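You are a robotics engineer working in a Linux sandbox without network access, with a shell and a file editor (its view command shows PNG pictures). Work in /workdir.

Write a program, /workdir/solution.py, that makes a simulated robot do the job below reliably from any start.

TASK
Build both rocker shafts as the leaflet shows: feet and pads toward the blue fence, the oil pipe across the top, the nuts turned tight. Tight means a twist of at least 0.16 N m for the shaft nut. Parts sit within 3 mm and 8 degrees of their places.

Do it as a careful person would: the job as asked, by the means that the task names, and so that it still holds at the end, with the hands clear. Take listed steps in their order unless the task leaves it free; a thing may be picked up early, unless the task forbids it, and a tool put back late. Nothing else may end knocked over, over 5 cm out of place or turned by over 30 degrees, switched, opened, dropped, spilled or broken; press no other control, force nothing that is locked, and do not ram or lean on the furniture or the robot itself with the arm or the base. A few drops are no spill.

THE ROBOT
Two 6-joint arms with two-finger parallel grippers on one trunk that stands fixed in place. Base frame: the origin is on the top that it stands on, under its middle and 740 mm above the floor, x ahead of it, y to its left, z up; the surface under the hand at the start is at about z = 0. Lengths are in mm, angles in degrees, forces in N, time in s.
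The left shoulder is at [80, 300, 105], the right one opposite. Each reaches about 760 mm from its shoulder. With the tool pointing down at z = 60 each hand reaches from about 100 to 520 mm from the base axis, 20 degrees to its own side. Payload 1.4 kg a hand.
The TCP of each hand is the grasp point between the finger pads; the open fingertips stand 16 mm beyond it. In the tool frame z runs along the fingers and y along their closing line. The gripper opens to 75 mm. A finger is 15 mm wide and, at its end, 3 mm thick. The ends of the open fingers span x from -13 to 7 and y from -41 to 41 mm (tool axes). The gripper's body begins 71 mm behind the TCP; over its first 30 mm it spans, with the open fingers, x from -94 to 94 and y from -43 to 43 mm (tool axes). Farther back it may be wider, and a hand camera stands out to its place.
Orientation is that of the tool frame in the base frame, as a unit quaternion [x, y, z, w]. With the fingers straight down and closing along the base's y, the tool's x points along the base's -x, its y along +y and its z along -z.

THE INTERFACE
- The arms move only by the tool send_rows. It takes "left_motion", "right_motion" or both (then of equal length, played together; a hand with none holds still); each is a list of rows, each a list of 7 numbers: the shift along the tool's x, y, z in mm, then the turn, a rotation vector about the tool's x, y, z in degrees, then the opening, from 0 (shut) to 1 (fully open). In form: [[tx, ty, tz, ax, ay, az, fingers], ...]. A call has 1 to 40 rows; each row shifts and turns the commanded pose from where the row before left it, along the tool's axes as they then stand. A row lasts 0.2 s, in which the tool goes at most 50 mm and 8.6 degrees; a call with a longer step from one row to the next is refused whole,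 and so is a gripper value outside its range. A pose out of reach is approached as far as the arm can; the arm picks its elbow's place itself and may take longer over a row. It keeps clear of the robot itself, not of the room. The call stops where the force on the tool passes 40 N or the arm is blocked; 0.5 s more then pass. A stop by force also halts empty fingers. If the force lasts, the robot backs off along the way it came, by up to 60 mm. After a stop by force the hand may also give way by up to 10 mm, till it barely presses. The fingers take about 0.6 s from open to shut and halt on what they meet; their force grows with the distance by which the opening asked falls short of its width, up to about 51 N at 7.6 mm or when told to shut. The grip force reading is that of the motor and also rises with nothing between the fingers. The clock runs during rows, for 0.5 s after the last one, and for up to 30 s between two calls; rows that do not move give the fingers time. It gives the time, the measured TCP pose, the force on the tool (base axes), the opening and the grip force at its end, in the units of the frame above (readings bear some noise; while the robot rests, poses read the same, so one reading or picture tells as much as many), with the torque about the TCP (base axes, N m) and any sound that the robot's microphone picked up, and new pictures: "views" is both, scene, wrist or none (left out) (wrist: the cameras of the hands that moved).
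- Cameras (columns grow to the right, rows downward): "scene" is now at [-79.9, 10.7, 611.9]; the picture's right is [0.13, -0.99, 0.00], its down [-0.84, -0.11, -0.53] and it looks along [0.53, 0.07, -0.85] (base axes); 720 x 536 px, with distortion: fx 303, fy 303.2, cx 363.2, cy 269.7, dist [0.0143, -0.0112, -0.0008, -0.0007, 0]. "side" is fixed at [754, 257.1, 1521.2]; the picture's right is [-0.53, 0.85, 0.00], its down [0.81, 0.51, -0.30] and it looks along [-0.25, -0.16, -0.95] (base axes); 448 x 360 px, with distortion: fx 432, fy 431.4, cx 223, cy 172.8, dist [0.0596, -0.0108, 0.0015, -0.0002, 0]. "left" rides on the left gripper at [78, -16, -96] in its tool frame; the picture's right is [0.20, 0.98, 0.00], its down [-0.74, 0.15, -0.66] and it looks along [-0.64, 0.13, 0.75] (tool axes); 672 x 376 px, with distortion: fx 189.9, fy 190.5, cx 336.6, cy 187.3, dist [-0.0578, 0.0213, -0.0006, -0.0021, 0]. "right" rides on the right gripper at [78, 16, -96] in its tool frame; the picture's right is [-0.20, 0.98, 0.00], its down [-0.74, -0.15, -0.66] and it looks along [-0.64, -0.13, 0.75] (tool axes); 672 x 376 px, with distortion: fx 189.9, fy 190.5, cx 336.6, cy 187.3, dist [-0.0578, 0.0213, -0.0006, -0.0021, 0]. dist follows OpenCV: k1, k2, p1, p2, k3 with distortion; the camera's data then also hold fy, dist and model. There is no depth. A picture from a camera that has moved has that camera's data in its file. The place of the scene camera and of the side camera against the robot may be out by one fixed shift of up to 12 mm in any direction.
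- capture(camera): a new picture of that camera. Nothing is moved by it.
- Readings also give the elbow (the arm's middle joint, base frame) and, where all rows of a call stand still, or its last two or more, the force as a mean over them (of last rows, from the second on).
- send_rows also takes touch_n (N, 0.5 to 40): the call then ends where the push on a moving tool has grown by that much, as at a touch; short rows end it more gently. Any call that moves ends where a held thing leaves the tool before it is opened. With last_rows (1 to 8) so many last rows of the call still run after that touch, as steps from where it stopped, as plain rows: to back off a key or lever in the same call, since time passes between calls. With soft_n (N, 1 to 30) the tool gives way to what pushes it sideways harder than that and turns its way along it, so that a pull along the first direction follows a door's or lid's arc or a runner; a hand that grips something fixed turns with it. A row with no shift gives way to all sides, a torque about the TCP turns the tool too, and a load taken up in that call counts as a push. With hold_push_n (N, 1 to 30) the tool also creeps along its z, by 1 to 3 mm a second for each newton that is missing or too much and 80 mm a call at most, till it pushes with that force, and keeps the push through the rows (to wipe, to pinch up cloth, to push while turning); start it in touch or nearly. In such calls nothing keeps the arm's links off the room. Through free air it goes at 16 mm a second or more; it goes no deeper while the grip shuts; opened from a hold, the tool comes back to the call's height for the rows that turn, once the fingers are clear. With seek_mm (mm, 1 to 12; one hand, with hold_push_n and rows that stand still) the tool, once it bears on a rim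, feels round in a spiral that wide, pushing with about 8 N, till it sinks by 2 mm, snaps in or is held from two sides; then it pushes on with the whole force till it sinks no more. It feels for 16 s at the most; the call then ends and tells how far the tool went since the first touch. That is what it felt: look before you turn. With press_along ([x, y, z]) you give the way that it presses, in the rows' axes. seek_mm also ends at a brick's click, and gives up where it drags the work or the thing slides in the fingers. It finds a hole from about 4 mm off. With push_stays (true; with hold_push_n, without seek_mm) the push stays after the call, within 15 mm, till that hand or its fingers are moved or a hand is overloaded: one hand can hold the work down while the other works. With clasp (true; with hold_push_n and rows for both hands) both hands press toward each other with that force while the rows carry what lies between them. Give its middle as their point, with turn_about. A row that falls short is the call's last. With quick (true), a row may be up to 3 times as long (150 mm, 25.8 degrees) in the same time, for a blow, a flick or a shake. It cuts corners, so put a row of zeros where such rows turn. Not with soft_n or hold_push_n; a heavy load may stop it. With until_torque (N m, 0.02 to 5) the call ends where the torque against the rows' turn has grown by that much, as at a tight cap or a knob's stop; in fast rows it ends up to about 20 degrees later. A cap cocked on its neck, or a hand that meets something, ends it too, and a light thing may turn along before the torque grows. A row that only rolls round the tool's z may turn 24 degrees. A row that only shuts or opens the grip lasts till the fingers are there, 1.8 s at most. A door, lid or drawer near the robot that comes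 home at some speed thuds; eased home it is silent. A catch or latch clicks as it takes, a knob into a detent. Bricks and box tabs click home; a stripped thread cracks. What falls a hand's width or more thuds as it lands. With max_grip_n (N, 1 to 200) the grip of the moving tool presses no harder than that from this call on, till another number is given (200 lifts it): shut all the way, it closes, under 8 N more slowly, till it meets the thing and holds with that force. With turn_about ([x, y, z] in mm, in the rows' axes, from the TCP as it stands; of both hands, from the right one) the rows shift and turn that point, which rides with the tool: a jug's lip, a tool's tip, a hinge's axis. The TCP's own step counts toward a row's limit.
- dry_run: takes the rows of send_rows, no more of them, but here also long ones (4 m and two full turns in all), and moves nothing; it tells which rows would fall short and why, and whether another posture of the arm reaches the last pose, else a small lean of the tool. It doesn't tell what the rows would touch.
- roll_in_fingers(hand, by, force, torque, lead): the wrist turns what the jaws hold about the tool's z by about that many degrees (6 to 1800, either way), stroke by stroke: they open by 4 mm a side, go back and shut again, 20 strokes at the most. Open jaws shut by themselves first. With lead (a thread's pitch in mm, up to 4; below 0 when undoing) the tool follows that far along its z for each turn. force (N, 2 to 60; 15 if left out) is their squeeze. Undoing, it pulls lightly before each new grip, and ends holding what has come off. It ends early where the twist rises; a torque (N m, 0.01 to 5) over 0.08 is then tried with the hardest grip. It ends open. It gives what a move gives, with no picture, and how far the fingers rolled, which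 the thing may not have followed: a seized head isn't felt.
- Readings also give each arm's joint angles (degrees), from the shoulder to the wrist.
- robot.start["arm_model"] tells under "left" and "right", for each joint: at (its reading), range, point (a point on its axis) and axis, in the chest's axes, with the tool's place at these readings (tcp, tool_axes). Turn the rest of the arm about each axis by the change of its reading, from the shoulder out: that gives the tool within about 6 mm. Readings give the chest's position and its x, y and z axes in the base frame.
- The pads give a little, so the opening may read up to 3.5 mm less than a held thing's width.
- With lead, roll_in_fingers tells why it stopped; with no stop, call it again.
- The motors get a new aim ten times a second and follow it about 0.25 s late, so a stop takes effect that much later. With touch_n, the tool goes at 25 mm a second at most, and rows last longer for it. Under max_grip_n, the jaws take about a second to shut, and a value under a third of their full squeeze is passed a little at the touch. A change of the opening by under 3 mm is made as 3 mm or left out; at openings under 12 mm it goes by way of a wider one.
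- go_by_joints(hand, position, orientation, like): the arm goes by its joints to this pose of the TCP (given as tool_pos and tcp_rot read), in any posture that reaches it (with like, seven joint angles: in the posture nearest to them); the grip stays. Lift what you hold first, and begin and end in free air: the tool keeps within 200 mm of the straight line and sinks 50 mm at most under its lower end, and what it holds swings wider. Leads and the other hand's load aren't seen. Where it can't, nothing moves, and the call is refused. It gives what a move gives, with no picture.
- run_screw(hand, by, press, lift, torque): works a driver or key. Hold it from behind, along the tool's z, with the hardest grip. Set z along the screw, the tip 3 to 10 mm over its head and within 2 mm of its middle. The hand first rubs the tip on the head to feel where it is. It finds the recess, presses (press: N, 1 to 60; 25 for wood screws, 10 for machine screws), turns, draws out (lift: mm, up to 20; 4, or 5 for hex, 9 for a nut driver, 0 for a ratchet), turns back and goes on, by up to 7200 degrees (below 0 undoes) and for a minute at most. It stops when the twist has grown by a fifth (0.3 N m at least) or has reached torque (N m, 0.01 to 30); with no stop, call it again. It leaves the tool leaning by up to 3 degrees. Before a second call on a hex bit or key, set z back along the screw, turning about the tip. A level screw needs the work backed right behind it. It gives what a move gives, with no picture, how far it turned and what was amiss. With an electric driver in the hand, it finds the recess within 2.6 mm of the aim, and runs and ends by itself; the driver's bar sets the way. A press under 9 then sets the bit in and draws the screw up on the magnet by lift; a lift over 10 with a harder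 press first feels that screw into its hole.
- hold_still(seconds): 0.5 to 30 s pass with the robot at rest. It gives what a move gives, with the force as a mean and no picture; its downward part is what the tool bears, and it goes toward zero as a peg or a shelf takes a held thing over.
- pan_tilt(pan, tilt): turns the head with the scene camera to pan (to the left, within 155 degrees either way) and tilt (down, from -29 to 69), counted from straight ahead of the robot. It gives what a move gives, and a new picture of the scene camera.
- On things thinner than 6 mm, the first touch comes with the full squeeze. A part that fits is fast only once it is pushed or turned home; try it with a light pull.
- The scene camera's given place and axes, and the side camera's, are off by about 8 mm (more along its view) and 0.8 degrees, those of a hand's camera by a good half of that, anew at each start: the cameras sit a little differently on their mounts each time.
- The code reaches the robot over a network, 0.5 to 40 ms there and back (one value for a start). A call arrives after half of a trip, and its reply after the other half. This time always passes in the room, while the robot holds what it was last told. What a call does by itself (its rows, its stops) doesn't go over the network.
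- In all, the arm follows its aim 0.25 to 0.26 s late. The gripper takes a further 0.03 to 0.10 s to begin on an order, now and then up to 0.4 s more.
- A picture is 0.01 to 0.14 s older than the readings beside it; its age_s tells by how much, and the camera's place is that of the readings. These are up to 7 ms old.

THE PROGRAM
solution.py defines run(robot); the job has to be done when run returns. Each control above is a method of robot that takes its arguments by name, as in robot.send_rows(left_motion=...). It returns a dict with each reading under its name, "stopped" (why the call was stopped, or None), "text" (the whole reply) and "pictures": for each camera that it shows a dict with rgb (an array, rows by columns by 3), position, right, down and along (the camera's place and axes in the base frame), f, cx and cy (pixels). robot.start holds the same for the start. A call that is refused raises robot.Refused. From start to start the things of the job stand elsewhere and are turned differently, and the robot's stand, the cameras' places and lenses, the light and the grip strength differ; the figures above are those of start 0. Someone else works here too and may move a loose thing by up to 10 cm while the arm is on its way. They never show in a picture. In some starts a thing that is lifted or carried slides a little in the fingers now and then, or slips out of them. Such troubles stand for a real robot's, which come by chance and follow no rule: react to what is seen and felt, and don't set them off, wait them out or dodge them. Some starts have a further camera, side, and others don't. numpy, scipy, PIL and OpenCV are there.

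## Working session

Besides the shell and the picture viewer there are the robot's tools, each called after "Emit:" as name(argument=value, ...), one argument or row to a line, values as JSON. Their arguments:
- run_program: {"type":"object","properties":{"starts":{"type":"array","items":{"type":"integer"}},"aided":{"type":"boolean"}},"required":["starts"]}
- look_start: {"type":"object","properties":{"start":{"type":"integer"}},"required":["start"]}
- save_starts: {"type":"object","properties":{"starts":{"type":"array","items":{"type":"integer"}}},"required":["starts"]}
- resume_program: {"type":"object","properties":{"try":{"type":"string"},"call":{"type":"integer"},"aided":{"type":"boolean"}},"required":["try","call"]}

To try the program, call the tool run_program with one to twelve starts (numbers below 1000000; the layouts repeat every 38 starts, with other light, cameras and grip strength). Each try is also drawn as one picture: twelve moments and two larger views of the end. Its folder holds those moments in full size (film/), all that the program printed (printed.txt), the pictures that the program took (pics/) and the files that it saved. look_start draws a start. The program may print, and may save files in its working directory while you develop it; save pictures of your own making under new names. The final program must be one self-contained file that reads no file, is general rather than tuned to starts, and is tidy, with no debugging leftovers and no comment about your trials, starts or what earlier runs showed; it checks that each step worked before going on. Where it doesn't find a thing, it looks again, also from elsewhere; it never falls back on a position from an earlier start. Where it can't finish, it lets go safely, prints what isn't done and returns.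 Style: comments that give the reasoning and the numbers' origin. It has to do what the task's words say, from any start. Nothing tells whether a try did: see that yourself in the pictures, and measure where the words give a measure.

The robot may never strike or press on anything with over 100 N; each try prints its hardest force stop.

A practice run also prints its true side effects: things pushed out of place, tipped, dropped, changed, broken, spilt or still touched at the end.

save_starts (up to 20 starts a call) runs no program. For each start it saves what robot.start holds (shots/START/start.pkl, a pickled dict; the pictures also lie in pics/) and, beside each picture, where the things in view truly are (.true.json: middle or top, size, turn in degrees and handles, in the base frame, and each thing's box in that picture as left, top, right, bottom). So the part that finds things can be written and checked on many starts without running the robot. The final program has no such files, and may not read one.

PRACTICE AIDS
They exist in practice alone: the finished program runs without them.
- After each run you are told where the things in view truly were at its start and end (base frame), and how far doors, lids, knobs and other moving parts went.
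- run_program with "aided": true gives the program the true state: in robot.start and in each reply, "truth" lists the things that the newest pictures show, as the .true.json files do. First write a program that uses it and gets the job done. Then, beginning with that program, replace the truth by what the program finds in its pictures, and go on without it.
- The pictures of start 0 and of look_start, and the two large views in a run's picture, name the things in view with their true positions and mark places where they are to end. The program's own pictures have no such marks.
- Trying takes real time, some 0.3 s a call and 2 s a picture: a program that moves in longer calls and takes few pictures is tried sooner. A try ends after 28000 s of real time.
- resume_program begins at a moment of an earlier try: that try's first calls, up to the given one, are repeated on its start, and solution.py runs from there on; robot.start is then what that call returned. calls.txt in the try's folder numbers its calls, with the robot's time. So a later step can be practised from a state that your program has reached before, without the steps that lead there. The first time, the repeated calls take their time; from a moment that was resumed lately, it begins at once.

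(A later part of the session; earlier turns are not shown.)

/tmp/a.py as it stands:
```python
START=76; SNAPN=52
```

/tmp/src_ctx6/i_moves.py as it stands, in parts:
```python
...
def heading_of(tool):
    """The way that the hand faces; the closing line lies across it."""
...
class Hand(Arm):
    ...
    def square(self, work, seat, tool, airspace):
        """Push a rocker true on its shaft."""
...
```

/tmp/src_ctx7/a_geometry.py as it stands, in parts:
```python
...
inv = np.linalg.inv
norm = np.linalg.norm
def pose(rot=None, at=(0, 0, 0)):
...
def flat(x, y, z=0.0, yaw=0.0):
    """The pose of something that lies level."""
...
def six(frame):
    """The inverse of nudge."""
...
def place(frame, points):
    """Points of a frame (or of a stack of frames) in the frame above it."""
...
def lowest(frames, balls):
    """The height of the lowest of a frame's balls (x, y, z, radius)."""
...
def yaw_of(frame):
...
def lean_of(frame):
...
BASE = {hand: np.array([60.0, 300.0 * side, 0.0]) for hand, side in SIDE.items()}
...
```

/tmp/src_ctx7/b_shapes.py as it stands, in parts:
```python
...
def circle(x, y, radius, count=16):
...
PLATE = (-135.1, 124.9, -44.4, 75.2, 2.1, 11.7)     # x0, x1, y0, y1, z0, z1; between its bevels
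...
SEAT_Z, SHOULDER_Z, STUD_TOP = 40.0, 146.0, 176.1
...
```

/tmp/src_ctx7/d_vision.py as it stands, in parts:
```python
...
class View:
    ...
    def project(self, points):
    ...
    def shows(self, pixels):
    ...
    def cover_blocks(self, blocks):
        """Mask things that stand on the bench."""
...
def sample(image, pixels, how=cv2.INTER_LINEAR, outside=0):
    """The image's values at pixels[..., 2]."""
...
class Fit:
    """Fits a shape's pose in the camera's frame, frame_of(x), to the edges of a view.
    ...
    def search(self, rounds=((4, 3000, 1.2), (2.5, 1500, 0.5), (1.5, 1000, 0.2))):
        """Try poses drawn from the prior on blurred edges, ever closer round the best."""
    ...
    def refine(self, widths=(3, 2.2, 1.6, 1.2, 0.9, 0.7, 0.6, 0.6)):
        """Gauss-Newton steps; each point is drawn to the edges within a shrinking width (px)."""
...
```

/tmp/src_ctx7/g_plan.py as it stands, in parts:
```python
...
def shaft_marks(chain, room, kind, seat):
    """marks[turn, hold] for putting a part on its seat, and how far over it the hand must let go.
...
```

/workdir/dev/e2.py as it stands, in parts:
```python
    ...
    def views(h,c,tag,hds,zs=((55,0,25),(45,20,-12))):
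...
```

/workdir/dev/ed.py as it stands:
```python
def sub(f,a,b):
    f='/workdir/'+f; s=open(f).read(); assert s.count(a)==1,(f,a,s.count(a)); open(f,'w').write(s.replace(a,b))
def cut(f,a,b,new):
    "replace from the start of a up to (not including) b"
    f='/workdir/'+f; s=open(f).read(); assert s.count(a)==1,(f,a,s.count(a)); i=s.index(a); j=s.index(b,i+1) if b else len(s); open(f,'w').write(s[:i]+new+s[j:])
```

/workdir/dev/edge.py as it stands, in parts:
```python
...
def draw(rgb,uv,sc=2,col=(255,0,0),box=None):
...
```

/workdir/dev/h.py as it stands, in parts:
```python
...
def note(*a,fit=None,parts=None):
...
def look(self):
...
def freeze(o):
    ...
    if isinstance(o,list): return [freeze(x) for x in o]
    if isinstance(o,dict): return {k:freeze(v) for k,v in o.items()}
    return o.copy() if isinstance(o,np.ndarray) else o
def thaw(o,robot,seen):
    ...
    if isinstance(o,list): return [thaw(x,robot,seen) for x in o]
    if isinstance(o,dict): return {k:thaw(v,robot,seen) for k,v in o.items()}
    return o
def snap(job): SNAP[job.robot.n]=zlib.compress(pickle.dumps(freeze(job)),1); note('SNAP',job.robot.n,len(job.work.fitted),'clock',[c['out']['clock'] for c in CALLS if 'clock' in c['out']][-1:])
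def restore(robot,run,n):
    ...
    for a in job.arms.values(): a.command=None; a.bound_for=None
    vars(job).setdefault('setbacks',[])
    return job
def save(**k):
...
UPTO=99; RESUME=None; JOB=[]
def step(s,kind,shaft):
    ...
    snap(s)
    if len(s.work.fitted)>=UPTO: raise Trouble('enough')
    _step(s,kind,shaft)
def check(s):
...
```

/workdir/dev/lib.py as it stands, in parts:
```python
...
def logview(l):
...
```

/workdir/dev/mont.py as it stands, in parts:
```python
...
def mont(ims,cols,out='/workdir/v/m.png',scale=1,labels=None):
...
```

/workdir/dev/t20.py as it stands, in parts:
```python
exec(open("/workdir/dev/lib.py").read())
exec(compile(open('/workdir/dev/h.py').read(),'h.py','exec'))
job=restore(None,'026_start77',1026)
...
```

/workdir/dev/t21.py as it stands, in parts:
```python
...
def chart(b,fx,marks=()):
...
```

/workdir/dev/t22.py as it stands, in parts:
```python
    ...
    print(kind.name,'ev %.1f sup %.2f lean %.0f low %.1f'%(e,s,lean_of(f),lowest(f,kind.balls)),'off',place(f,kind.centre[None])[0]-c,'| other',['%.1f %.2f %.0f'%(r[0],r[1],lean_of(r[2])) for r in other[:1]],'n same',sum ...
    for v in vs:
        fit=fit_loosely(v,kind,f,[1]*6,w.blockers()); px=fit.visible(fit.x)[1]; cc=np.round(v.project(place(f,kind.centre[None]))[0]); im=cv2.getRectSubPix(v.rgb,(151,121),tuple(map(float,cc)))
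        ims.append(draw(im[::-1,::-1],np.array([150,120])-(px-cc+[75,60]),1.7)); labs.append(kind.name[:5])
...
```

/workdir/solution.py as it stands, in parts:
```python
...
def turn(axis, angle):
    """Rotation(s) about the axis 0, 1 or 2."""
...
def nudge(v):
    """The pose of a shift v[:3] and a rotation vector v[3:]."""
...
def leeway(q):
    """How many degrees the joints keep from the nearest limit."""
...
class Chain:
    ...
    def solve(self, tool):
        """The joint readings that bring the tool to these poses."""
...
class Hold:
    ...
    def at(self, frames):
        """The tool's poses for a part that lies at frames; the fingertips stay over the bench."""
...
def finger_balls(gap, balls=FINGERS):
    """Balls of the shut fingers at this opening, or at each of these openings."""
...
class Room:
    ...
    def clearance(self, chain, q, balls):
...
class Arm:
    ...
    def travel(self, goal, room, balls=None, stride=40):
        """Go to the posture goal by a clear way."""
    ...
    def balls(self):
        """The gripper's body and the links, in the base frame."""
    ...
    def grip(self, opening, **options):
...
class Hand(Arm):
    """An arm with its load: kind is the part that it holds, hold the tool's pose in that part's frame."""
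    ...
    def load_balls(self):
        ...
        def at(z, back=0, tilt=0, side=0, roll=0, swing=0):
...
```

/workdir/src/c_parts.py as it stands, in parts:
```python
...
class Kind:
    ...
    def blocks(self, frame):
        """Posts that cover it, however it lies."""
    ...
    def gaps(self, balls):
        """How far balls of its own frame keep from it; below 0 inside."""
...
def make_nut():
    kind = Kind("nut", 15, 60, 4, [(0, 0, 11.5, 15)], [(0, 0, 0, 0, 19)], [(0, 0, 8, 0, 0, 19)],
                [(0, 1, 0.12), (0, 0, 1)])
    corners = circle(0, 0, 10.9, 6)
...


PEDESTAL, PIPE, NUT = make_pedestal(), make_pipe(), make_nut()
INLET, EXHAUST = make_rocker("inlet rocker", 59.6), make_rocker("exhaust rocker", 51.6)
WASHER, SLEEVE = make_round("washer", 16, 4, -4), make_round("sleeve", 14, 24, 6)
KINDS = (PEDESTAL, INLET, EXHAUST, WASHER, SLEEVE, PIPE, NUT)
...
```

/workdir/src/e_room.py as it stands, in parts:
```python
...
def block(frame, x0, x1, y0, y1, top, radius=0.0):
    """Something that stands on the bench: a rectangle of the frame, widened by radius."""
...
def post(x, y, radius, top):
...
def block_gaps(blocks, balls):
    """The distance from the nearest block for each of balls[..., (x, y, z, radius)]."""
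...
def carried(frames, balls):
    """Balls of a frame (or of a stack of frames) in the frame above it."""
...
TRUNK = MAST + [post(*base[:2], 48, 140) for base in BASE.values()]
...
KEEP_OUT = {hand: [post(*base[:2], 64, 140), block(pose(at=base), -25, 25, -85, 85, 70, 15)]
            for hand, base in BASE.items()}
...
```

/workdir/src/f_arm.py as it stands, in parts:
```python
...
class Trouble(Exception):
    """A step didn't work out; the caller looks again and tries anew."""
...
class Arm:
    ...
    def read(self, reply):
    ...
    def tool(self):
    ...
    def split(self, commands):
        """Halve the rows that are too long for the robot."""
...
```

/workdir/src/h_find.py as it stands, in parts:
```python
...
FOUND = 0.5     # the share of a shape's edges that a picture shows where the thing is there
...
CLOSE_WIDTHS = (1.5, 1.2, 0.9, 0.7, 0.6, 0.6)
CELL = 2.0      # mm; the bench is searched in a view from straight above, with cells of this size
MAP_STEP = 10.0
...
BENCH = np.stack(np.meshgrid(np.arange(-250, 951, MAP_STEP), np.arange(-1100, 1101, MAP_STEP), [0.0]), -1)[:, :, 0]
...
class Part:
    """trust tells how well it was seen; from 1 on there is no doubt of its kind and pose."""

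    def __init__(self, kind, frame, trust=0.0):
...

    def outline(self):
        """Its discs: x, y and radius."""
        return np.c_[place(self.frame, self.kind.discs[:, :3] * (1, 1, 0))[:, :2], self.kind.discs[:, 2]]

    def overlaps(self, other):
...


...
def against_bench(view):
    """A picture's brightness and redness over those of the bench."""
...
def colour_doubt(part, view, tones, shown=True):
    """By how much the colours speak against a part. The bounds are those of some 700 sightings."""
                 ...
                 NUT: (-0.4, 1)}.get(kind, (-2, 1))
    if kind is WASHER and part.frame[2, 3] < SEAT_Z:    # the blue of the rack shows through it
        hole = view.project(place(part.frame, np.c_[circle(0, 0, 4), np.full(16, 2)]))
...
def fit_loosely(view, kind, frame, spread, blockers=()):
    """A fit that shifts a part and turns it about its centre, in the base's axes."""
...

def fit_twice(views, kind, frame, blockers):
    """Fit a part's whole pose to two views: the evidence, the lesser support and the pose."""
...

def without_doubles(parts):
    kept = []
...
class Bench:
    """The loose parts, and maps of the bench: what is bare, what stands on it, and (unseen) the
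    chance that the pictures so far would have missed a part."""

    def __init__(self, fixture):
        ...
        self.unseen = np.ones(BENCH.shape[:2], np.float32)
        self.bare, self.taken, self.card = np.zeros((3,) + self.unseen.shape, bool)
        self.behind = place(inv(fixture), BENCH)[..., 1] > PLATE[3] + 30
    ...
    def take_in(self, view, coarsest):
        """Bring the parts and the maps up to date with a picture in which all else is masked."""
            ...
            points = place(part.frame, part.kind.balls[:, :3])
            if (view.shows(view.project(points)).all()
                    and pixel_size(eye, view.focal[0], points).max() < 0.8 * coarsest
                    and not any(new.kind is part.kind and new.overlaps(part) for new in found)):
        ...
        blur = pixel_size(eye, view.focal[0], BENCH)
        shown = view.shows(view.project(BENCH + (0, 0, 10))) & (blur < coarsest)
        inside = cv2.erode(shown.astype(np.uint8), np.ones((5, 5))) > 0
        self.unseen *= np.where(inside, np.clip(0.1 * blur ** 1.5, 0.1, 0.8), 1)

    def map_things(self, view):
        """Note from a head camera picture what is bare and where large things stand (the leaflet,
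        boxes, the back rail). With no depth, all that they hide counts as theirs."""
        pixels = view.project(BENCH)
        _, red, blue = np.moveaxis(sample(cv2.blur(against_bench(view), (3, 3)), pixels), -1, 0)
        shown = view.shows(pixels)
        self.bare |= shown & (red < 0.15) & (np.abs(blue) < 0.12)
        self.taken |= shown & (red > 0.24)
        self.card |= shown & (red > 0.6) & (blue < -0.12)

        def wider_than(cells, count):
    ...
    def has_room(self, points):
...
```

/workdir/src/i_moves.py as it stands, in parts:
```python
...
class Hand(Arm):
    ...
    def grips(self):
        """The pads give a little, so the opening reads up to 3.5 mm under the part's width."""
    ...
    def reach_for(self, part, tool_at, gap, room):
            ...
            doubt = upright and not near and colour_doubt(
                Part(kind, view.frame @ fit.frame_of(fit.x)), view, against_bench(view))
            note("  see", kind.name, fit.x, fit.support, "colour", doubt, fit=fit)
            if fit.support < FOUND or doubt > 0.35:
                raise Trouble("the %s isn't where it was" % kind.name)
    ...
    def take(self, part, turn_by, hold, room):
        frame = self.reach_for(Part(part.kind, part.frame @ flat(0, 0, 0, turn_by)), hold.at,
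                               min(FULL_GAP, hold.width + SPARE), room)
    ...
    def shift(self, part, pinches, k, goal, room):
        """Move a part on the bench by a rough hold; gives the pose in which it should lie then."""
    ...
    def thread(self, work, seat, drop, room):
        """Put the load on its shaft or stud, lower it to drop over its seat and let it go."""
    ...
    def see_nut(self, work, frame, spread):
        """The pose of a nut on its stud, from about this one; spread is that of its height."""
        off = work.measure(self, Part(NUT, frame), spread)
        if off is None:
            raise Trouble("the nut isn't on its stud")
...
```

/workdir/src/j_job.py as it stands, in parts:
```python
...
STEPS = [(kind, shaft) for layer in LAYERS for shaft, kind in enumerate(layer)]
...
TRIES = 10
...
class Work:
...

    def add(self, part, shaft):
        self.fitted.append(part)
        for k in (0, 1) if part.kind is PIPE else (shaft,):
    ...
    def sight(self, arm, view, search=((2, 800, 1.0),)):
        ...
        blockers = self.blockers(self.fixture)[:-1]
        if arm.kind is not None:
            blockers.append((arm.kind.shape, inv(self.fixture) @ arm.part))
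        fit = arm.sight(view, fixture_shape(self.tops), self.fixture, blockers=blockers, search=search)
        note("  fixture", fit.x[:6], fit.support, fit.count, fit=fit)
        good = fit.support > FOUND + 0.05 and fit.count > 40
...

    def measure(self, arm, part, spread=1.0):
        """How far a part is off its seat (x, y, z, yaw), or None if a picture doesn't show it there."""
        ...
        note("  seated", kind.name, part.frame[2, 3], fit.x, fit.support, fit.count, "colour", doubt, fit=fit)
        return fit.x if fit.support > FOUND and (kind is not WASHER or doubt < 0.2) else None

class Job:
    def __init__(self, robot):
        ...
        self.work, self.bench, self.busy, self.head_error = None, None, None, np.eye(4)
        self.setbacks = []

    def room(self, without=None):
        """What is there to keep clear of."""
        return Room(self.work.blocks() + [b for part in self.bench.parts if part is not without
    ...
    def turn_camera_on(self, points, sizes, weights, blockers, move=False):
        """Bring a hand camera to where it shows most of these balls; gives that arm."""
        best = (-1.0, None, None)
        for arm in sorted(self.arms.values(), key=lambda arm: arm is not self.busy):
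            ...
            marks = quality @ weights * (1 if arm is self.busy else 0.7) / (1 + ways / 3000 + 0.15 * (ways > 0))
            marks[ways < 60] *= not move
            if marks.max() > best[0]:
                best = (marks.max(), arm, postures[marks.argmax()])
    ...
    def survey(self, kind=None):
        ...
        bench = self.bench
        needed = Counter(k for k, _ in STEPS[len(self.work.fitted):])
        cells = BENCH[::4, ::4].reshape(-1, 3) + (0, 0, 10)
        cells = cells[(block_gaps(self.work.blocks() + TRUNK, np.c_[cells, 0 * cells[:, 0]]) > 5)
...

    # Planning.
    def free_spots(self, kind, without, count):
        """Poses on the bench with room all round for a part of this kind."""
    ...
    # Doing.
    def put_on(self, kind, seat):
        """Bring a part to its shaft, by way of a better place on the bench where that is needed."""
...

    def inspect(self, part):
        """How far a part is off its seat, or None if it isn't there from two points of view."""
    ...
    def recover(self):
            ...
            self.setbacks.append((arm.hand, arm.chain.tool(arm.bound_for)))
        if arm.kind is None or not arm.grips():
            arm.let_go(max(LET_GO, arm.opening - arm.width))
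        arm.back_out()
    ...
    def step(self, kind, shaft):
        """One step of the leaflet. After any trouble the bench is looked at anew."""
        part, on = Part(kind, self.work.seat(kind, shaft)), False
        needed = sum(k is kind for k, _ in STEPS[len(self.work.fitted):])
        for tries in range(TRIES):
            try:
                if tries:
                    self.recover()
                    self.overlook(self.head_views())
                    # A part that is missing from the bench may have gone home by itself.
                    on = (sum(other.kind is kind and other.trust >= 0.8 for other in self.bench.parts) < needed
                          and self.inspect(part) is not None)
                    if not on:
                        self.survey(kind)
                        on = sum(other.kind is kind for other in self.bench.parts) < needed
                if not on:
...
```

View /workdir/v/m.png

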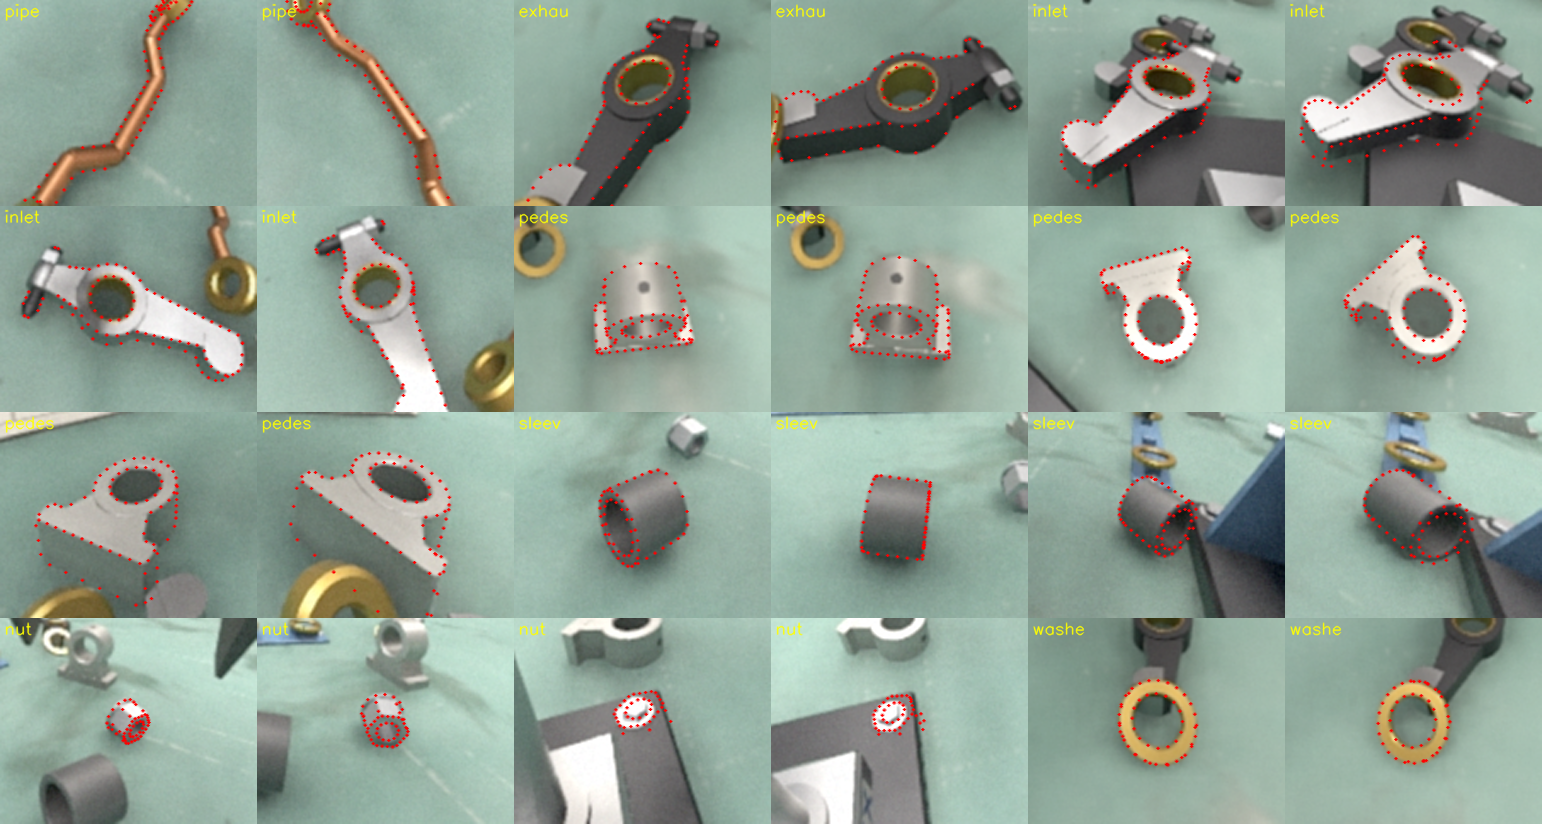

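```bash
cd /workdir/dev; export OMP_NUM_THREADS=1; python - <<'E'
from ed import *
cut('src/h_find.py',"def fit_twice(views","def without_doubles",'''def fit_twice(views, kind, frame, blockers, propped=False):
    """Fit a part to two views: the evidence, the lesser support and the pose. A propped part
    lies on something or leans against it."""
    covariance, fits = np.diag(np.square([2, 2, 2, 10, 10, 5] if propped else [2, 2, 0.5, 0.7, 0.7, 5])), []
    ray = frame[:3, 3] - views[0].frame[:3, 3]
    covariance[:3, :3] += propped * np.outer(ray, ray) * 0.06 ** 2
    for view in (*views, views[0]):
        fit = fit_loosely(view, kind, frame, covariance, blockers)
        if len(fits) < 2:
            fit.search(((2, 1000, 1.0), (1.2, 500, 0.4)))
        fits.append(fit.refine(CLOSE_WIDTHS))
        # The arm's place is known to about 0.7 mm and 0.3 degrees in each view.
        frame, covariance = view.frame @ fit.frame_of(fit.x), fit.covariance() + np.diag([0.5] * 3 + [0.1] * 3)
    return sum(fit.evidence() for fit in fits[1:]), min(fit.support for fit in fits[1:]), frame


def guesses(view, kind, spot):
    """The likeliest poses of a part that rests in any way near the spot."""
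    spread = 12 + kind.radius / 5
    fits = [fit_loosely(view, kind, flat(*spot, yaw) @ rest, [spread, spread, 0.3, 0.3, 0.3, 8])
            .search(((3, int(8 * spread ** 2), 1.0), (1.5, 500, 0.3))).refine(CLOSE_WIDTHS[:3])
            for rest in kind.rests for yaw in range(0, 360, 15)]
    return [view.frame @ fit.frame_of(fit.x) for fit in sorted(fits, key=Fit.evidence)[-8:]]


def find_fallen(views, kind, spots, work):
    """From two close views: the evidence for a part that lies in any way at one of the spots, and
    that part or None."""
    best, blockers, tones = (8.0, None), work.blockers(), [against_bench(view) for view in views]
    for spot, order in product(spots, (views, views[::-1])):
        for guess, propped in product(guesses(order[0], kind, spot), (False, True)):
            evidence, support, frame = fit_twice(order, kind, guess, blockers, propped)
            low = lowest(frame, kind.balls)
            if lean_of(frame) < 4:
                frame = flat(*frame[:2, 3], frame[2, 3] * (low > 4), yaw_of(frame))
            part = Part(kind, frame, EXAMINED)
            # A looser fit always meets more edges, so it has to be plainly better.
            evidence -= propped * (0.15 * abs(evidence) + 2)
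            if (evidence > best[0] and support > 0.45 and -3 < low < SEAT_Z
                    and block_gaps(work.blocks(), carried(frame, kind.balls)).min() > -4
                    and min(colour_doubt(part, *seen) for seen in zip(views, tones)) < 0.35):
                best, part.features = (evidence, part), (support, propped, min(colour_doubt(part, *seen) for seen in zip(views, tones)))
    return best


''')
sub('src/h_find.py','''    """trust tells how well it was seen; from 1 on there is no doubt of its kind and pose."""
''','''    """trust tells how well it was seen; from 1 on there is little doubt of its kind and pose."""
''')
sub('src/h_find.py',"CELL = 2.0 ","EXAMINED = 2.0  # the trust in a part for which all the ways in which it could lie have been tried\nCELL = 2.0 ")
sub('src/h_find.py',"        return np.c_[place(self.frame, self.kind.discs[:, :3] * (1, 1, 0))[:, :2], self.kind.discs[:, 2]]\n","        return np.array(self.kind.blocks(self.frame))[:, [0, 1, 6]]\n")
sub('src/h_find.py',"    if kind is WASHER and part.frame[2, 3] < SEAT_Z:  ","    if kind is WASHER and part.trust < EXAMINED and part.frame[2, 3] < SEAT_Z:  ")
sub('src/h_find.py','''    """The loose parts, and maps of the bench: what is bare, what stands on it, and (unseen) the
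    chance that the pictures so far would have missed a part."""
''','''    """The loose parts, and maps of the bench: what is bare, what stands on it, where something odd
    lies that is no known part, and (unseen) the chance that the pictures would have missed a part."""
''')
sub('src/h_find.py',"self.bare, self.taken, self.card = np.zeros((3,)","self.bare, self.taken, self.card, self.odd = np.zeros((4,)")
sub('src/h_find.py',"            if (view.shows(view.project(points)).all()\n","            if (lean_of(part.frame) < 1 and view.shows(view.project(points)).all()\n")
sub('src/h_find.py','''        shown = view.shows(view.project(BENCH + (0, 0, 10))) & (blur < coarsest)
''','''        pixels = view.project(BENCH + (0, 0, 10))
        shown = view.shows(pixels) & (blur < coarsest)
''')
sub('src/h_find.py','''np.clip(0.1 * blur ** 1.5, 0.1, 0.8), 1)
''','''np.clip(0.1 * blur ** 1.5, 0.1, 0.8), 1)
        _, red, blue = np.moveaxis(sample(cv2.blur(against_bench(view), (3, 3)), pixels), -1, 0)
        view.cover_blocks([b for part in self.parts + found if part.trust >= 1 for b in part.kind.blocks(part.frame)])
        self.odd = np.where(shown, (red > 0.22) & view.shows(pixels), self.odd)

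    def strays(self, blocks):
        """The middles of the odd patches that these blocks don't account for."""
        odd = self.odd & self.has_room(BENCH) & (block_gaps(blocks, np.dstack([BENCH, 0 * self.unseen])) > 0)
        count, labels = cv2.connectedComponents(cv2.dilate(odd.astype(np.uint8), np.ones((2, 2))))
        patches = [BENCH[odd & (labels == k)] for k in range(1, count)]
        return [patch.mean(0) for patch in patches if 2 <= len(patch) < 120]
''')
sub('src/c_parts.py',"[(0, 0, 8, 0, 0, 19)],\n","[(0, 0, 8, 0, 0, 19), (0, 0, 8, 30, 0, 22)],\n")
E
python - <<'E'
s=open('t22.py').read()
a=s.index("    G=["); b=s.index("    for v in vs:\n")
s=s[:a]+"""    e,p=find_fallen(vs,kind,[spot],w)
    if p is None: print(kind.name,'none'); continue
    f=p.frame; print(kind.name,'ev %.1f lean %.0f low %.1f'%(e,lean_of(f),lowest(f,kind.balls)),np.array(p.features),'off',place(f,kind.centre[None])[0]-c,'t %.1f'%(time.time()-t))
"""+s[b:]
open('t22.py','w').write(s)
E
python t22.py 027_start76
cat > t23.py <<'E'
exec(open("/workdir/dev/t21.py").read().split("if __name__")[0])
D=pickle.load(open(f'../runs/{sys.argv[1]}/log.pkl','rb')); w=Work(D['fixture']); b=Bench(w.fixture); L=D['log']; i=int(sys.argv[2])
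for k in (0,i):
  vs=[logview(l) for l in L[k:k+5]]
  for v in vs: b.map_things(v)
for v in vs: b.take_in(v,4.0)
print([(p.kind.name[:3],p.frame[:2,3].round(),round(p.trust,2)) for p in b.parts])
S=b.strays(w.blocks()+TRUNK+KEEP_OUT['left']+KEEP_OUT['right']); print(np.array(S).round())
b.taken=b.odd; b.bare=b.bare&~b.odd
im=chart(b,w.fixture,S); mont([cv2.resize(im,None,fx=2,fy=2,interpolation=0)[100:,300:1050],np.ascontiguousarray(vs[2].rgb)],2)
E
python t23.py 027_start76 42
```

```text
[('ped', array([ 129., -140.]), np.float64(1.1)), ('ped', array([ 310., -124.]), np.float64(1.1)), ('was', array([ 447., -254.]), np.float64(1.04)), ('was', array([ 438., -125.]), np.float64(1.03)), ('pip', array([397., 442.]), np.float64(1.03)), ('was', array([ 448., -316.]), np.float64(1.0)), ('exh', array([339., 237.]), np.float64(1.0)), ('inl', array([335., 362.]), np.float64(0.96)), ('ped', array([427., 333.]), np.float64(0.88)), ('nut', array([ 302., -297.]), np.float64(0.86)), ('exh', array([ 452., -448.]), np.float64(0.82)), ('nut', array([242.,  20.]), np.float64(0.8)), ('sle', array([ 293., -224.]), np.float64(0.73)), ('nut', array([361., 210.]), np.float64(0.57)), ('sle', array([ 374., -369.]), np.float64(0.54))]
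[[ 378. -574.    0.]
 [ 416. -409.    0.]
 [ 671. -382.    0.]
 [ 305. -300.    0.]
 [ 295. -225.    0.]
 [ 348.  204.    0.]
 [  25.  205.    0.]
 [ 612.  228.    0.]
 [ 520.  350.    0.]
 [ 731.  292.    0.]
 [ 383.  359.    0.]
 [ 550.  525.    0.]
 [ 562.  590.    0.]]Traceback (most recent call last):
  File "/workdir/dev/t22.py", line 8, in <module>
    e,p=find_fallen(vs,kind,[spot],w)
        ~~~~~~~~~~~^^^^^^^^^^^^^^^^^^
  File "/workdir/src/h_find.py", line 171, in find_fallen
    evidence, support, frame = fit_twice(order, kind, guess, blockers, propped)
                               ~~~~~~~~~^^^^^^^^^^^^^^^^^^^^^^^^^^^^^^^^^^^^^^^
  File "/workdir/src/h_find.py", line 145, in fit_twice
    covariance[:3, :3] += propped * np.outer(ray, ray) * 0.06 ** 2
numpy._core._exceptions._UFuncOutputCastingError: Cannot cast ufunc 'add' output from dtype('float64') to dtype('int64') with casting rule 'same_kind'
```

View /workdir/v/m.png

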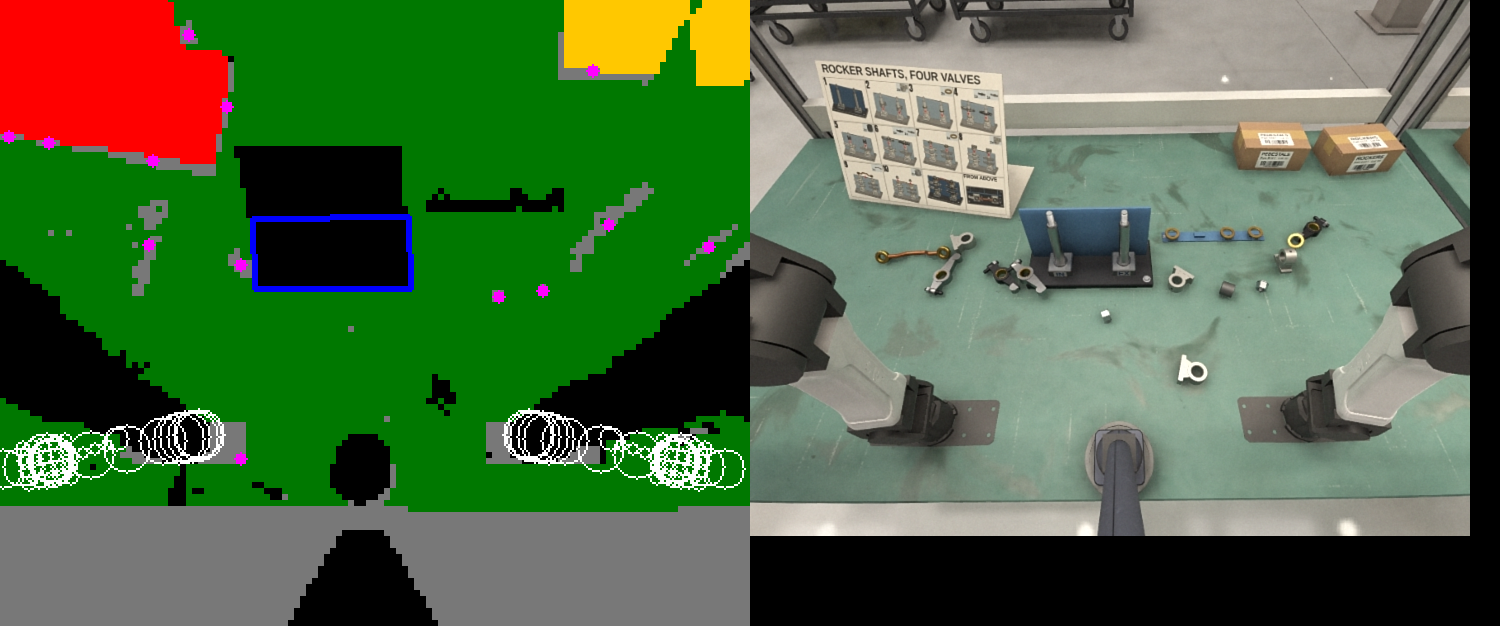

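```bash
cd /workdir/dev; export OMP_NUM_THREADS=1; python - <<'E'
from ed import *
sub('src/h_find.py',"[2, 2, 2, 10, 10, 5] if","[2.0, 2, 2, 10, 10, 5] if")
cut('src/h_find.py',"    def strays(self","    def map_things",'''    def stray(self, blocks, near, reach, radius):
        """The middle of an odd patch of about this radius within reach of near, or None. The blocks
        are accounted for."""
        cells = BENCH[self.odd & self.has_room(BENCH) & (self.to_large > 20) & (norm(BENCH - near, axis=2) < reach)]
        cells = cells[block_gaps(blocks, np.c_[cells, 0 * cells[:, 0]]) > 0]
        if not len(cells):
            return None
        close = norm(cells[:, None] - cells, axis=2) < radius + 10
        spot = cells[np.argmax(np.minimum(close.sum(1), 4) / (150 + norm(cells - near, axis=1)))]
        for _ in range(4):
            spot = cells[norm(cells - spot, axis=1) < radius + 10].mean(0)
        return spot

''')
sub('src/j_job.py',"        self.setbacks = []\n","""        self.setbacks = []
        self.lost_at = {}       # for each kind that has given trouble: where the part was last known
        self.last_place = None  # the same for the part in work
""")
sub('src/j_job.py','''    def add(self, part, shaft):
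''','''    def needs(self, kind):
        return sum(k is kind for k, _ in STEPS[len(self.fitted):])

    def add(self, part, shaft):
''')
sub('src/j_job.py','''        """Bring a hand camera to where it shows most of these balls; gives that arm."""
''','''        """Bring a hand camera to where it shows most of these balls, with move to a new point of
        view; gives that arm."""
''')
sub('src/j_job.py',"            marks[ways < 60] *= not move\n","""            eyes = (arm.chain.tool(postures) @ arm.mount)[:, :3, 3]
            marks[norm(eyes - eyes[0], axis=1) < 90] *= not move
""")
sub('src/j_job.py',"        needed = Counter(k for k, _ in STEPS[len(self.work.fitted):])\n","        needed = {k: self.work.needs(k) for k in KINDS}\n")
sub('src/j_job.py',"    # Planning.\n",'''    def examine(self, kind, spots):
        """Look closely from two sides for a part that lies in any way at one of these spots."""
        points = np.vstack([np.c_[circle(x, y, 0.7 * kind.radius, 6), np.full(6, z + 12)] for x, y, z in spots])
        shots = []
        for move in (False, True):
            arm = self.turn_camera_on(points, 18, np.ones(len(points)), self.work.blockers(), move)
            shots.append((arm, self.without_arms(arm.look(), arm)))
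            self.work.sight(*shots[-1])
        views = [view for _, view in shots]
        evidence, part = find_fallen(views, kind, spots, self.work)
        note("examine", kind.name, spots[0], evidence, *([] if part is None else ["at", part.frame[:3, 3], "lean", lean_of(part.frame), "yaw", yaw_of(part.frame), np.array(part.features) * 10]), parts=(views[1], [] if part is None else [part]))
        for view in views:
            view.cover_blocks(self.work.blocks())
            self.bench.take_in(view, 2.8)
        # A piece of another part may look like it, but then that one explains more.
        if part is not None and all(fit_twice(views, other.kind, other.frame, ())[0] < evidence + 2
                                    for other in self.bench.parts if other.kind is not kind and other.overlaps(part)):
            self.bench.parts = without_doubles([part] + self.bench.parts)

    def hiding_places(self, kind):
        """Where a fallen part may be: near where it was lost, on the fixture's plate, anywhere."""
        known = self.work.blocks() + TRUNK + [block(pose(at=base), -45, 45, -110, 110, 9) for base in BASE.values()]
        for reach in (250, 2000):
            for _ in range(5):
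                spot = self.bench.stray(known, self.lost_at[kind], reach, kind.radius)
                if spot is not None:
                    known.append(post(*spot[:2], 15 + kind.radius / 2, 9))
                    yield [spot]
            if reach < 2000:
                for side in (-1, 1):
                    yield place(self.work.fixture, np.array([(side * x, -10, PLATE[5]) for x in (20, 65, 110)]))
                self.survey(kind)

    def seek(self, kind):
        """Look for a part that is lacking; tells whether all of its kind are there then."""
        def complete():
            return sum(part.kind is kind and part.trust >= 0.8 for part in self.bench.parts) >= self.work.needs(kind)

        for spots in () if complete() else self.hiding_places(kind):
            if not complete():
                self.examine(kind, spots)
            if complete():
                break
        return complete()

    # Planning.
''')
cut('src/j_job.py',"    def put_on(self","    def inspect(self",'''    def candidates(self, kind):
        """The parts of this kind that can be trusted most."""
        self.survey(kind)
        # One that has fallen may look upright and yet lie on its back.
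        for part in list(self.bench.parts) if kind in self.lost_at else ():
            if part.kind is kind and 0.8 <= part.trust < EXAMINED:
                self.examine(kind, [part.frame[:3, 3]])
        parts = [part for part in self.bench.parts if part.kind is kind]
        if not parts:
            raise Trouble("no %s is in sight" % kind.name)
        return [part for part in parts if part.trust >= min(1, max(other.trust for other in parts))]

    def put_on(self, kind, seat):
        """Bring a part to its shaft, by way of a better place on the bench where that is needed."""
        for _ in range(6):
            parts = self.candidates(kind)
            shaft = {arm: shaft_marks(arm.chain, self.room(), kind, seat) for arm in self.arms.values()}
            ideal = max(fits.max() for fits, _ in shaft.values())
            if not np.isfinite(ideal):
                raise Trouble("the seat of the %s can't be reached" % kind.name)
            shaft = {arm: (fits - ideal, drops) for arm, (fits, drops) in shaft.items()}
            ways = [(*self.plan_fit(part, seat, shaft), part, True) for part in parts]
            note("plan", kind.name, [round(w[0]) if np.isfinite(w[0]) else None for w in ways])
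            if max(ways, key=first)[0] < GOOD:
                ways += [(*self.plan_shift(part, shaft), part, False) for part in parts]
            mark, *way, part, direct = max(ways, key=first)
            self.bench.parts.remove(part)
            self.last_place = part.frame[:3, 3]
            if not np.isfinite(mark):
                raise Trouble("no %s can be reached" % kind.name)
            if direct:
                arm, turn_by, hold, goal, drop = way
                note("  chosen", mark, arm.hand, part.frame[:2, 3], "pitch", hold.pitch, "heading", heading_of(hold.tool), "to", goal[:2, 3], yaw_of(goal), "drop", drop)
                self.use(arm).take(part, turn_by, hold, self.airspace())
                self.last_place = seat[:3, 3]
                return arm.thread(self.work, goal, drop, self.airspace())
            arm, *way = way
            note("  shift", mark, arm.hand, part.frame[:2, 3], "lean", lean_of(part.frame), "tool", (part.frame @ way[0].tools[way[1]])[2, :3].round(2), "at", way[0].tools[way[1]][:3, 3], "skew", six(way[0].tools[way[1]] @ inv(way[0].held[way[1]]))[3:], "gap", way[0].gaps[way[1]], "to", way[2][:3, 3], "lean", lean_of(way[2]))
            self.last_place = place(self.use(arm).shift(part, *way, self.airspace()), kind.centre[None])[0] * (1, 1, 0)
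            self.examine(kind, [self.last_place])
        raise Trouble("the %s can't be got into a good grip" % kind.name)

''')
sub('src/j_job.py','''        if arm.kind is None or not arm.grips():
''','''        if arm.kind is not None:
            self.last_place = (arm.source if arm.grips() else arm.part)[:3, 3]
        if arm.kind is None or not arm.grips():
''')
cut('src/j_job.py',"        part, on = Part(kind","                if not on:\n                    self.put_on",'''        part, on = Part(kind, self.work.seat(kind, shaft)), False
        self.last_place = part.frame[:3, 3] + (100, 0, 0)
        for tries in range(TRIES):
            try:
                if tries:
                    self.recover()
                    self.lost_at[kind] = self.last_place * (1, 1, 0)
                    self.overlook(self.head_views())
                    # What was let go at the shaft and lies nowhere else, hangs on it.
                    on = norm((self.last_place - part.frame[:3, 3])[:2]) < 20
                    if not on or self.inspect(part) is None:
                        on &= not self.seek(kind)
''')
sub('src/j_job.py',"    def measure(self, arm, part, spread=1.0):","    def measure(self, arm, part, spread=1.0, least=FOUND):")
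sub('src/j_job.py',"        return fit.x if fit.support > FOUND and","        return fit.x if fit.support > least and")
sub('src/i_moves.py',"        off = work.measure(self, Part(NUT, frame), spread)\n","        off = work.measure(self, Part(NUT, frame), spread, 0.35)    # the fingers hide much of it\n")
sub('src/i_moves.py',"            if fit.support < FOUND or doubt > 0.35:","            if fit.support < (FOUND if upright else 0.4) or doubt > 0.35:")
sub('src/i_moves.py',"Part(kind, view.frame @ fit.frame_of(fit.x)), view,","Part(kind, view.frame @ fit.frame_of(fit.x), part.trust), view,")
sub('src/i_moves.py',"Part(part.kind, part.frame @ flat(0, 0, 0, turn_by)), hold.at,","Part(part.kind, part.frame @ flat(0, 0, 0, turn_by), part.trust), hold.at,")
sub('dev/h.py',"    vars(job).setdefault('setbacks',[])\n","    vars(job).setdefault('setbacks',[]); vars(job).setdefault('lost_at',{}); vars(job).setdefault('last_place',None)\n    if job.bench.bare.shape!=BENCH.shape[:2]: old=job.bench; job.bench=Bench(job.work.fixture); job.bench.parts=old.parts; job.stale=True\n    vars(job.bench).setdefault('odd',job.bench.bare&False)\n")
sub('dev/h.py',"    if isinstance(o,dict): return {k:freeze(v) for k,v in o.items()}\n","    if isinstance(o,dict): return {freeze(k):freeze(v) for k,v in o.items()}\n")
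sub('dev/h.py',"    if isinstance(o,dict): return {k:thaw(v,robot,seen) for k,v in o.items()}\n","    if isinstance(o,dict): return {thaw(k,robot,seen):thaw(v,robot,seen) for k,v in o.items()}\n")
sub('dev/h.py',"    snap(s)\n    if len(s.work.fitted)>=UPTO","    if vars(s).pop('stale',0): s.overlook(s.head_views())\n    snap(s)\n    if len(s.work.fitted)>=UPTO")
E
python t22.py 027_start76
```

```text
pipe ev 78.4 lean 127 low -0.2 [0.81 0.   0.  ] off [-11.63  -1.37  -0.32] t 8.6
exhaust rocker ev 63.7 lean 0 low 0.0 [0.77 0.   0.  ] off [-6.79 -5.72  0.  ] t 7.1
inlet rocker ev 28.9 lean 5 low 12.7 [0.6 1.  0. ] off [2.4  7.13 2.79] t 8.0
inlet rocker ev 75.8 lean 0 low 0.0 [0.81 0.   0.  ] off [-11.34  -0.6    0.  ] t 7.8
pedestal ev 16.4 lean 91 low 0.5 [0.5  0.   0.17] off [-7.6  -6.16  0.8 ] t 4.4
pedestal ev 53.8 lean 0 low 0.0 [0.73 0.   0.  ] off [-5.81 -3.96  0.  ] t 4.4
pedestal ev 39.2 lean 0 low 0.0 [0.65 0.   0.  ] off [-10.89  -0.76   0.  ] t 4.6
sleeve ev 19.0 lean 91 low -0.5 [0.59 0.   0.  ] off [-3.87 -3.58 -0.44] t 2.5
sleeve ev 18.8 lean 91 low 0.1 [0.57 0.   0.  ] off [-7.8  -0.03  0.14] t 2.3
nut ev 21.6 lean 97 low -0.7 [0.66 0.   0.1 ] off [-4.41 -2.69  1.21] t 2.6
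nut none
washer ev 36.4 lean 27 low 4.5 [0.89 1.   0.  ] off [-7.46 -4.61  1.83] t 1.7
```

```bash
cd /workdir/dev; export OMP_NUM_THREADS=1; cat > t24.py <<'E'
exec(open("/workdir/dev/lib.py").read())
run_='027_start76'; D=pickle.load(open(f'../runs/{run_}/log.pkl','rb')); L=[l for l in D['log'] if 'want' in l]; w=Work(D['fixture']); K={k.name:k for k in KINDS}
a,b=L[4:6]; kind=INLET; c=a['want'][1]; vs=[logview(a),logview(b)]
for seed in range(2):
  spot=np.r_[c[:2]+np.random.default_rng(seed).normal(size=2)*8,0]
  for o in (vs,vs[::-1]):
    R=sorted([fit_twice(o,kind,g,w.blockers(),True) for g in guesses(o[0],kind,spot)],key=first)[::-1]
    for e,s,f in R[:3]: print('%.1f %.2f lean %.0f low %.1f gap %.1f'%(e,s,lean_of(f),lowest(f,kind.balls),block_gaps(w.blocks(),carried(f,kind.balls)).min()),place(f,kind.centre[None])[0]-c)
    print()
E
python t24.py
```

```text
69.5 0.77 lean 4 low 14.7 gap -5.1 [-7.19 -6.71  2.79]
69.0 0.77 lean 4 low 14.6 gap -5.2 [-7.18 -6.61  2.7 ]
36.0 0.60 lean 5 low 11.8 gap -5.4 [3.48 7.03 1.27]

69.0 0.77 lean 4 low 15.8 gap -4.0 [-7.99 -6.    3.89]
68.8 0.77 lean 3 low 15.9 gap -3.9 [-8.01 -6.13  4.  ]
68.8 0.77 lean 4 low 15.8 gap -4.0 [-8.   -6.08  3.95]

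69.4 0.77 lean 4 low 14.7 gap -5.1 [-7.21 -6.74  2.83]
69.0 0.77 lean 4 low 14.6 gap -5.2 [-7.19 -6.67  2.76]
35.9 0.60 lean 5 low 11.9 gap -5.3 [3.46 6.96 1.3 ]

68.9 0.77 lean 3 low 15.9 gap -3.9 [-8.   -6.13  4.01]
68.8 0.77 lean 3 low 15.9 gap -3.8 [-8.01 -6.2   4.06]
36.2 0.60 lean 5 low 12.7 gap -3.4 [2.35 7.   2.88]
```

```bash
cd /workdir/dev; export OMP_NUM_THREADS=1; python - <<'E'
from ed import *
sub('src/h_find.py',"""                    and block_gaps(work.blocks(), carried(frame, kind.balls)).min() > -4
""","""                    and block_gaps(work.blocks(), carried(frame, inner)).min() > -2
""")
sub('src/h_find.py',"""    for spot, order in product(spots""","""    inner = np.vstack([kind.balls[:, :3], kind.centre]) @ np.eye(3, 4)      # these can't be inside the fixture
    for spot, order in product(spots""")
E
cat > e19.py <<'E'
# drop each part once on its way, tilted
DROPPED=set(); DRAW=np.random.default_rng(SEED)
def thread(a,work,seat,drop,room,_t=Hand.thread):
    s=JOB[0]; n=len(work.fitted)
    if n in DROPPED or n not in WHICH: return _t(a,work,seat,drop,room)
    DROPPED.add(n); N=4000; draw=DRAW; t=draw.uniform(0,SHARE)
    p0=a.part[:3,3]; at=p0+t*(seat[:3,3]-p0)*(1,1,0)+draw.normal(size=(N,3))*(20,20,0)+(0,0,1)*draw.uniform(0,30+100*t,(N,1))
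    ax=turn(2,draw.uniform(0,360,N))[...,0]; tilt=draw.uniform(20,150,N)
    F=pose(at=at)@nudge(np.c_[0*ax,ax*tilt[:,None]])@flat(0,0,0,draw.uniform(0,360,N))
    T=F@a.hold; q=a.chain.solve(T); ok=np.flatnonzero((leeway(q)>6)&(T[:,2,2]<0.1))
    ok=ok[room.clearance(a.chain,q[ok],np.vstack([finger_balls(a.gap+25),a.load_balls()]))>10]
    if not len(ok): return _t(a,work,seat,drop,room)
    b=ok[np.argmax(np.minimum(tilt[ok],draw.choice((60,90,150,150)))+draw.random(len(ok))*10)]
    a.travel(q[b],room,a.load_balls()); a.grip(min(75,a.width+30)); note('DROP',a.kind.name,at[b],tilt[b]); raise Trouble('dropped on purpose')
Hand.thread=thread
E
echo "RESUME=('026_start76',52); SEED=1; WHICH=range(17); SHARE=0.6" > /tmp/a.py; ./mk2.sh h.py /tmp/a.py e19.py; python -c "
exec(open('/workdir/solution.py').read())"
```

```text
(no output)
```

Emit:
resume_program(
  try="026_start76",
  call=52,
)

```text
start 76: the program ran to its end; ended at 3377 s after 1068 calls; force stops 0; side effects: none; picture: runs/028_start76/film.png
truly, at the start (base frame, mm): shaft pedestal middle [134.0, -130.0, 11.0], turned -16.0 degrees; thrust washer middle [450.0, -127.0, 14.0], turned -90.0 degrees; inlet rocker middle [592.0, -18.0, 8.0], turned 168.0 degrees; spacer sleeve middle [536.0, -386.0, 12.0], turned -102.0 degrees; inlet rocker middle [264.0, 412.0, 8.0], turned 99.0 degrees; thrust washer middle [450.0, -189.0, 14.0], turned -90.0 degrees; shaft pedestal middle [183.0, -224.0, 11.0], turned -79.0 degrees; shaft pedestal middle [553.0, -175.0, 11.0], turned 27.0 degrees; thrust washer middle [450.0, -251.0, 14.0], turned -90.0 degrees; exhaust rocker middle [99.0, 154.0, 8.0], turned 36.0 degrees; spacer sleeve middle [372.0, -162.0, 12.0], turned 86.0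 degrees; exhaust rocker middle [279.0, 248.0, 8.0], turned 47.0 degrees; thrust washer middle [450.0, -313.0, 14.0], turned -90.0 degrees; shaft pedestal middle [282.0, -332.0, 11.0], turned -14.0 degrees; oil pipe middle [170.0, -12.0, 12.0], turned 139.0 degrees; shaft nut middle [523.0, 48.0, 8.0], turned -61.0 degrees
truly, at the end (base frame, mm): shaft pedestal middle [366.0, 115.0, 51.0], turned 90.0 degrees; thrust washer middle [360.0, -15.0, 64.0], turned -105.0 degrees; inlet rocker middle [361.0, 123.0, 74.0], turned -89.0 degrees; spacer sleeve middle [536.0, -386.0, 12.0], turned -102.0 degrees; inlet rocker middle [279.0, 289.0, 14.0], turned 20.0 degrees; thrust washer middle [456.0, -66.0, 16.0], turned -166.0 degrees; shaft pedestal middle [220.0, -275.0, 11.0], turned -102.0 degrees; shaft pedestal middle [553.0, -175.0, 11.0], turned 27.0 degrees; thrust washer middle [502.0, -196.0, 2.0], turned -51.0 degrees; exhaust rocker middle [99.0, 154.0, 8.0], turned 36.0 degrees; spacer sleeve middle [380.0, -170.0, 12.0], turned 83.0 degrees; exhaust rocker middle [279.0, 247.0, 8.0], turned 49.0 degrees; thrust washer middle [360.0, 115.0, 64.0], turned 15.0 degrees; shaft pedestal middle [366.0, -15.0, 51.0], turned 89.0 degrees; oil pipe middle [170.0, -12.0, 12.0], turned 139.0 degrees; shaft nut middle [523.0, 48.0, 8.0], turned -61.0 degrees
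Trying again, as dropped on purpose.
Trying again, as dropped on purpose.
Trying again, as dropped on purpose.
Trying again, as no clear way for the right arm.
Trying again, as the left arm fell short.
Trying again, as the left arm fell short.
Trying again, as no clear way for the left arm.
Trying again, as dropped on purpose.
Trying again, as the left arm fell short.
Trying again, as the inlet rocker isn't where it was.
Trying again, as the right arm fell short.
Trying again, as no clear way for the left arm.
Trying again, as no clear way for the left arm.
Trying again, as no clear way for the left arm.
Trying again, as no clear way for the left arm.
Trying again, as no clear way for the left arm.
Trying again, as no clear way for the left arm.
Trying again, as no clear way for the left arm.
Trying again, as no clear way for the left arm.
Trying again, as no clear way for the left arm.
Stopped, as the exhaust rocker couldn't be fitted. Not fitted: exhaust rocker, sleeve, sleeve, inlet rocker, exhaust rocker, washer, washer, pedestal, pedestal, pipe, nut, nut.
The arm isn't parked, as no clear way for the left arm.
```

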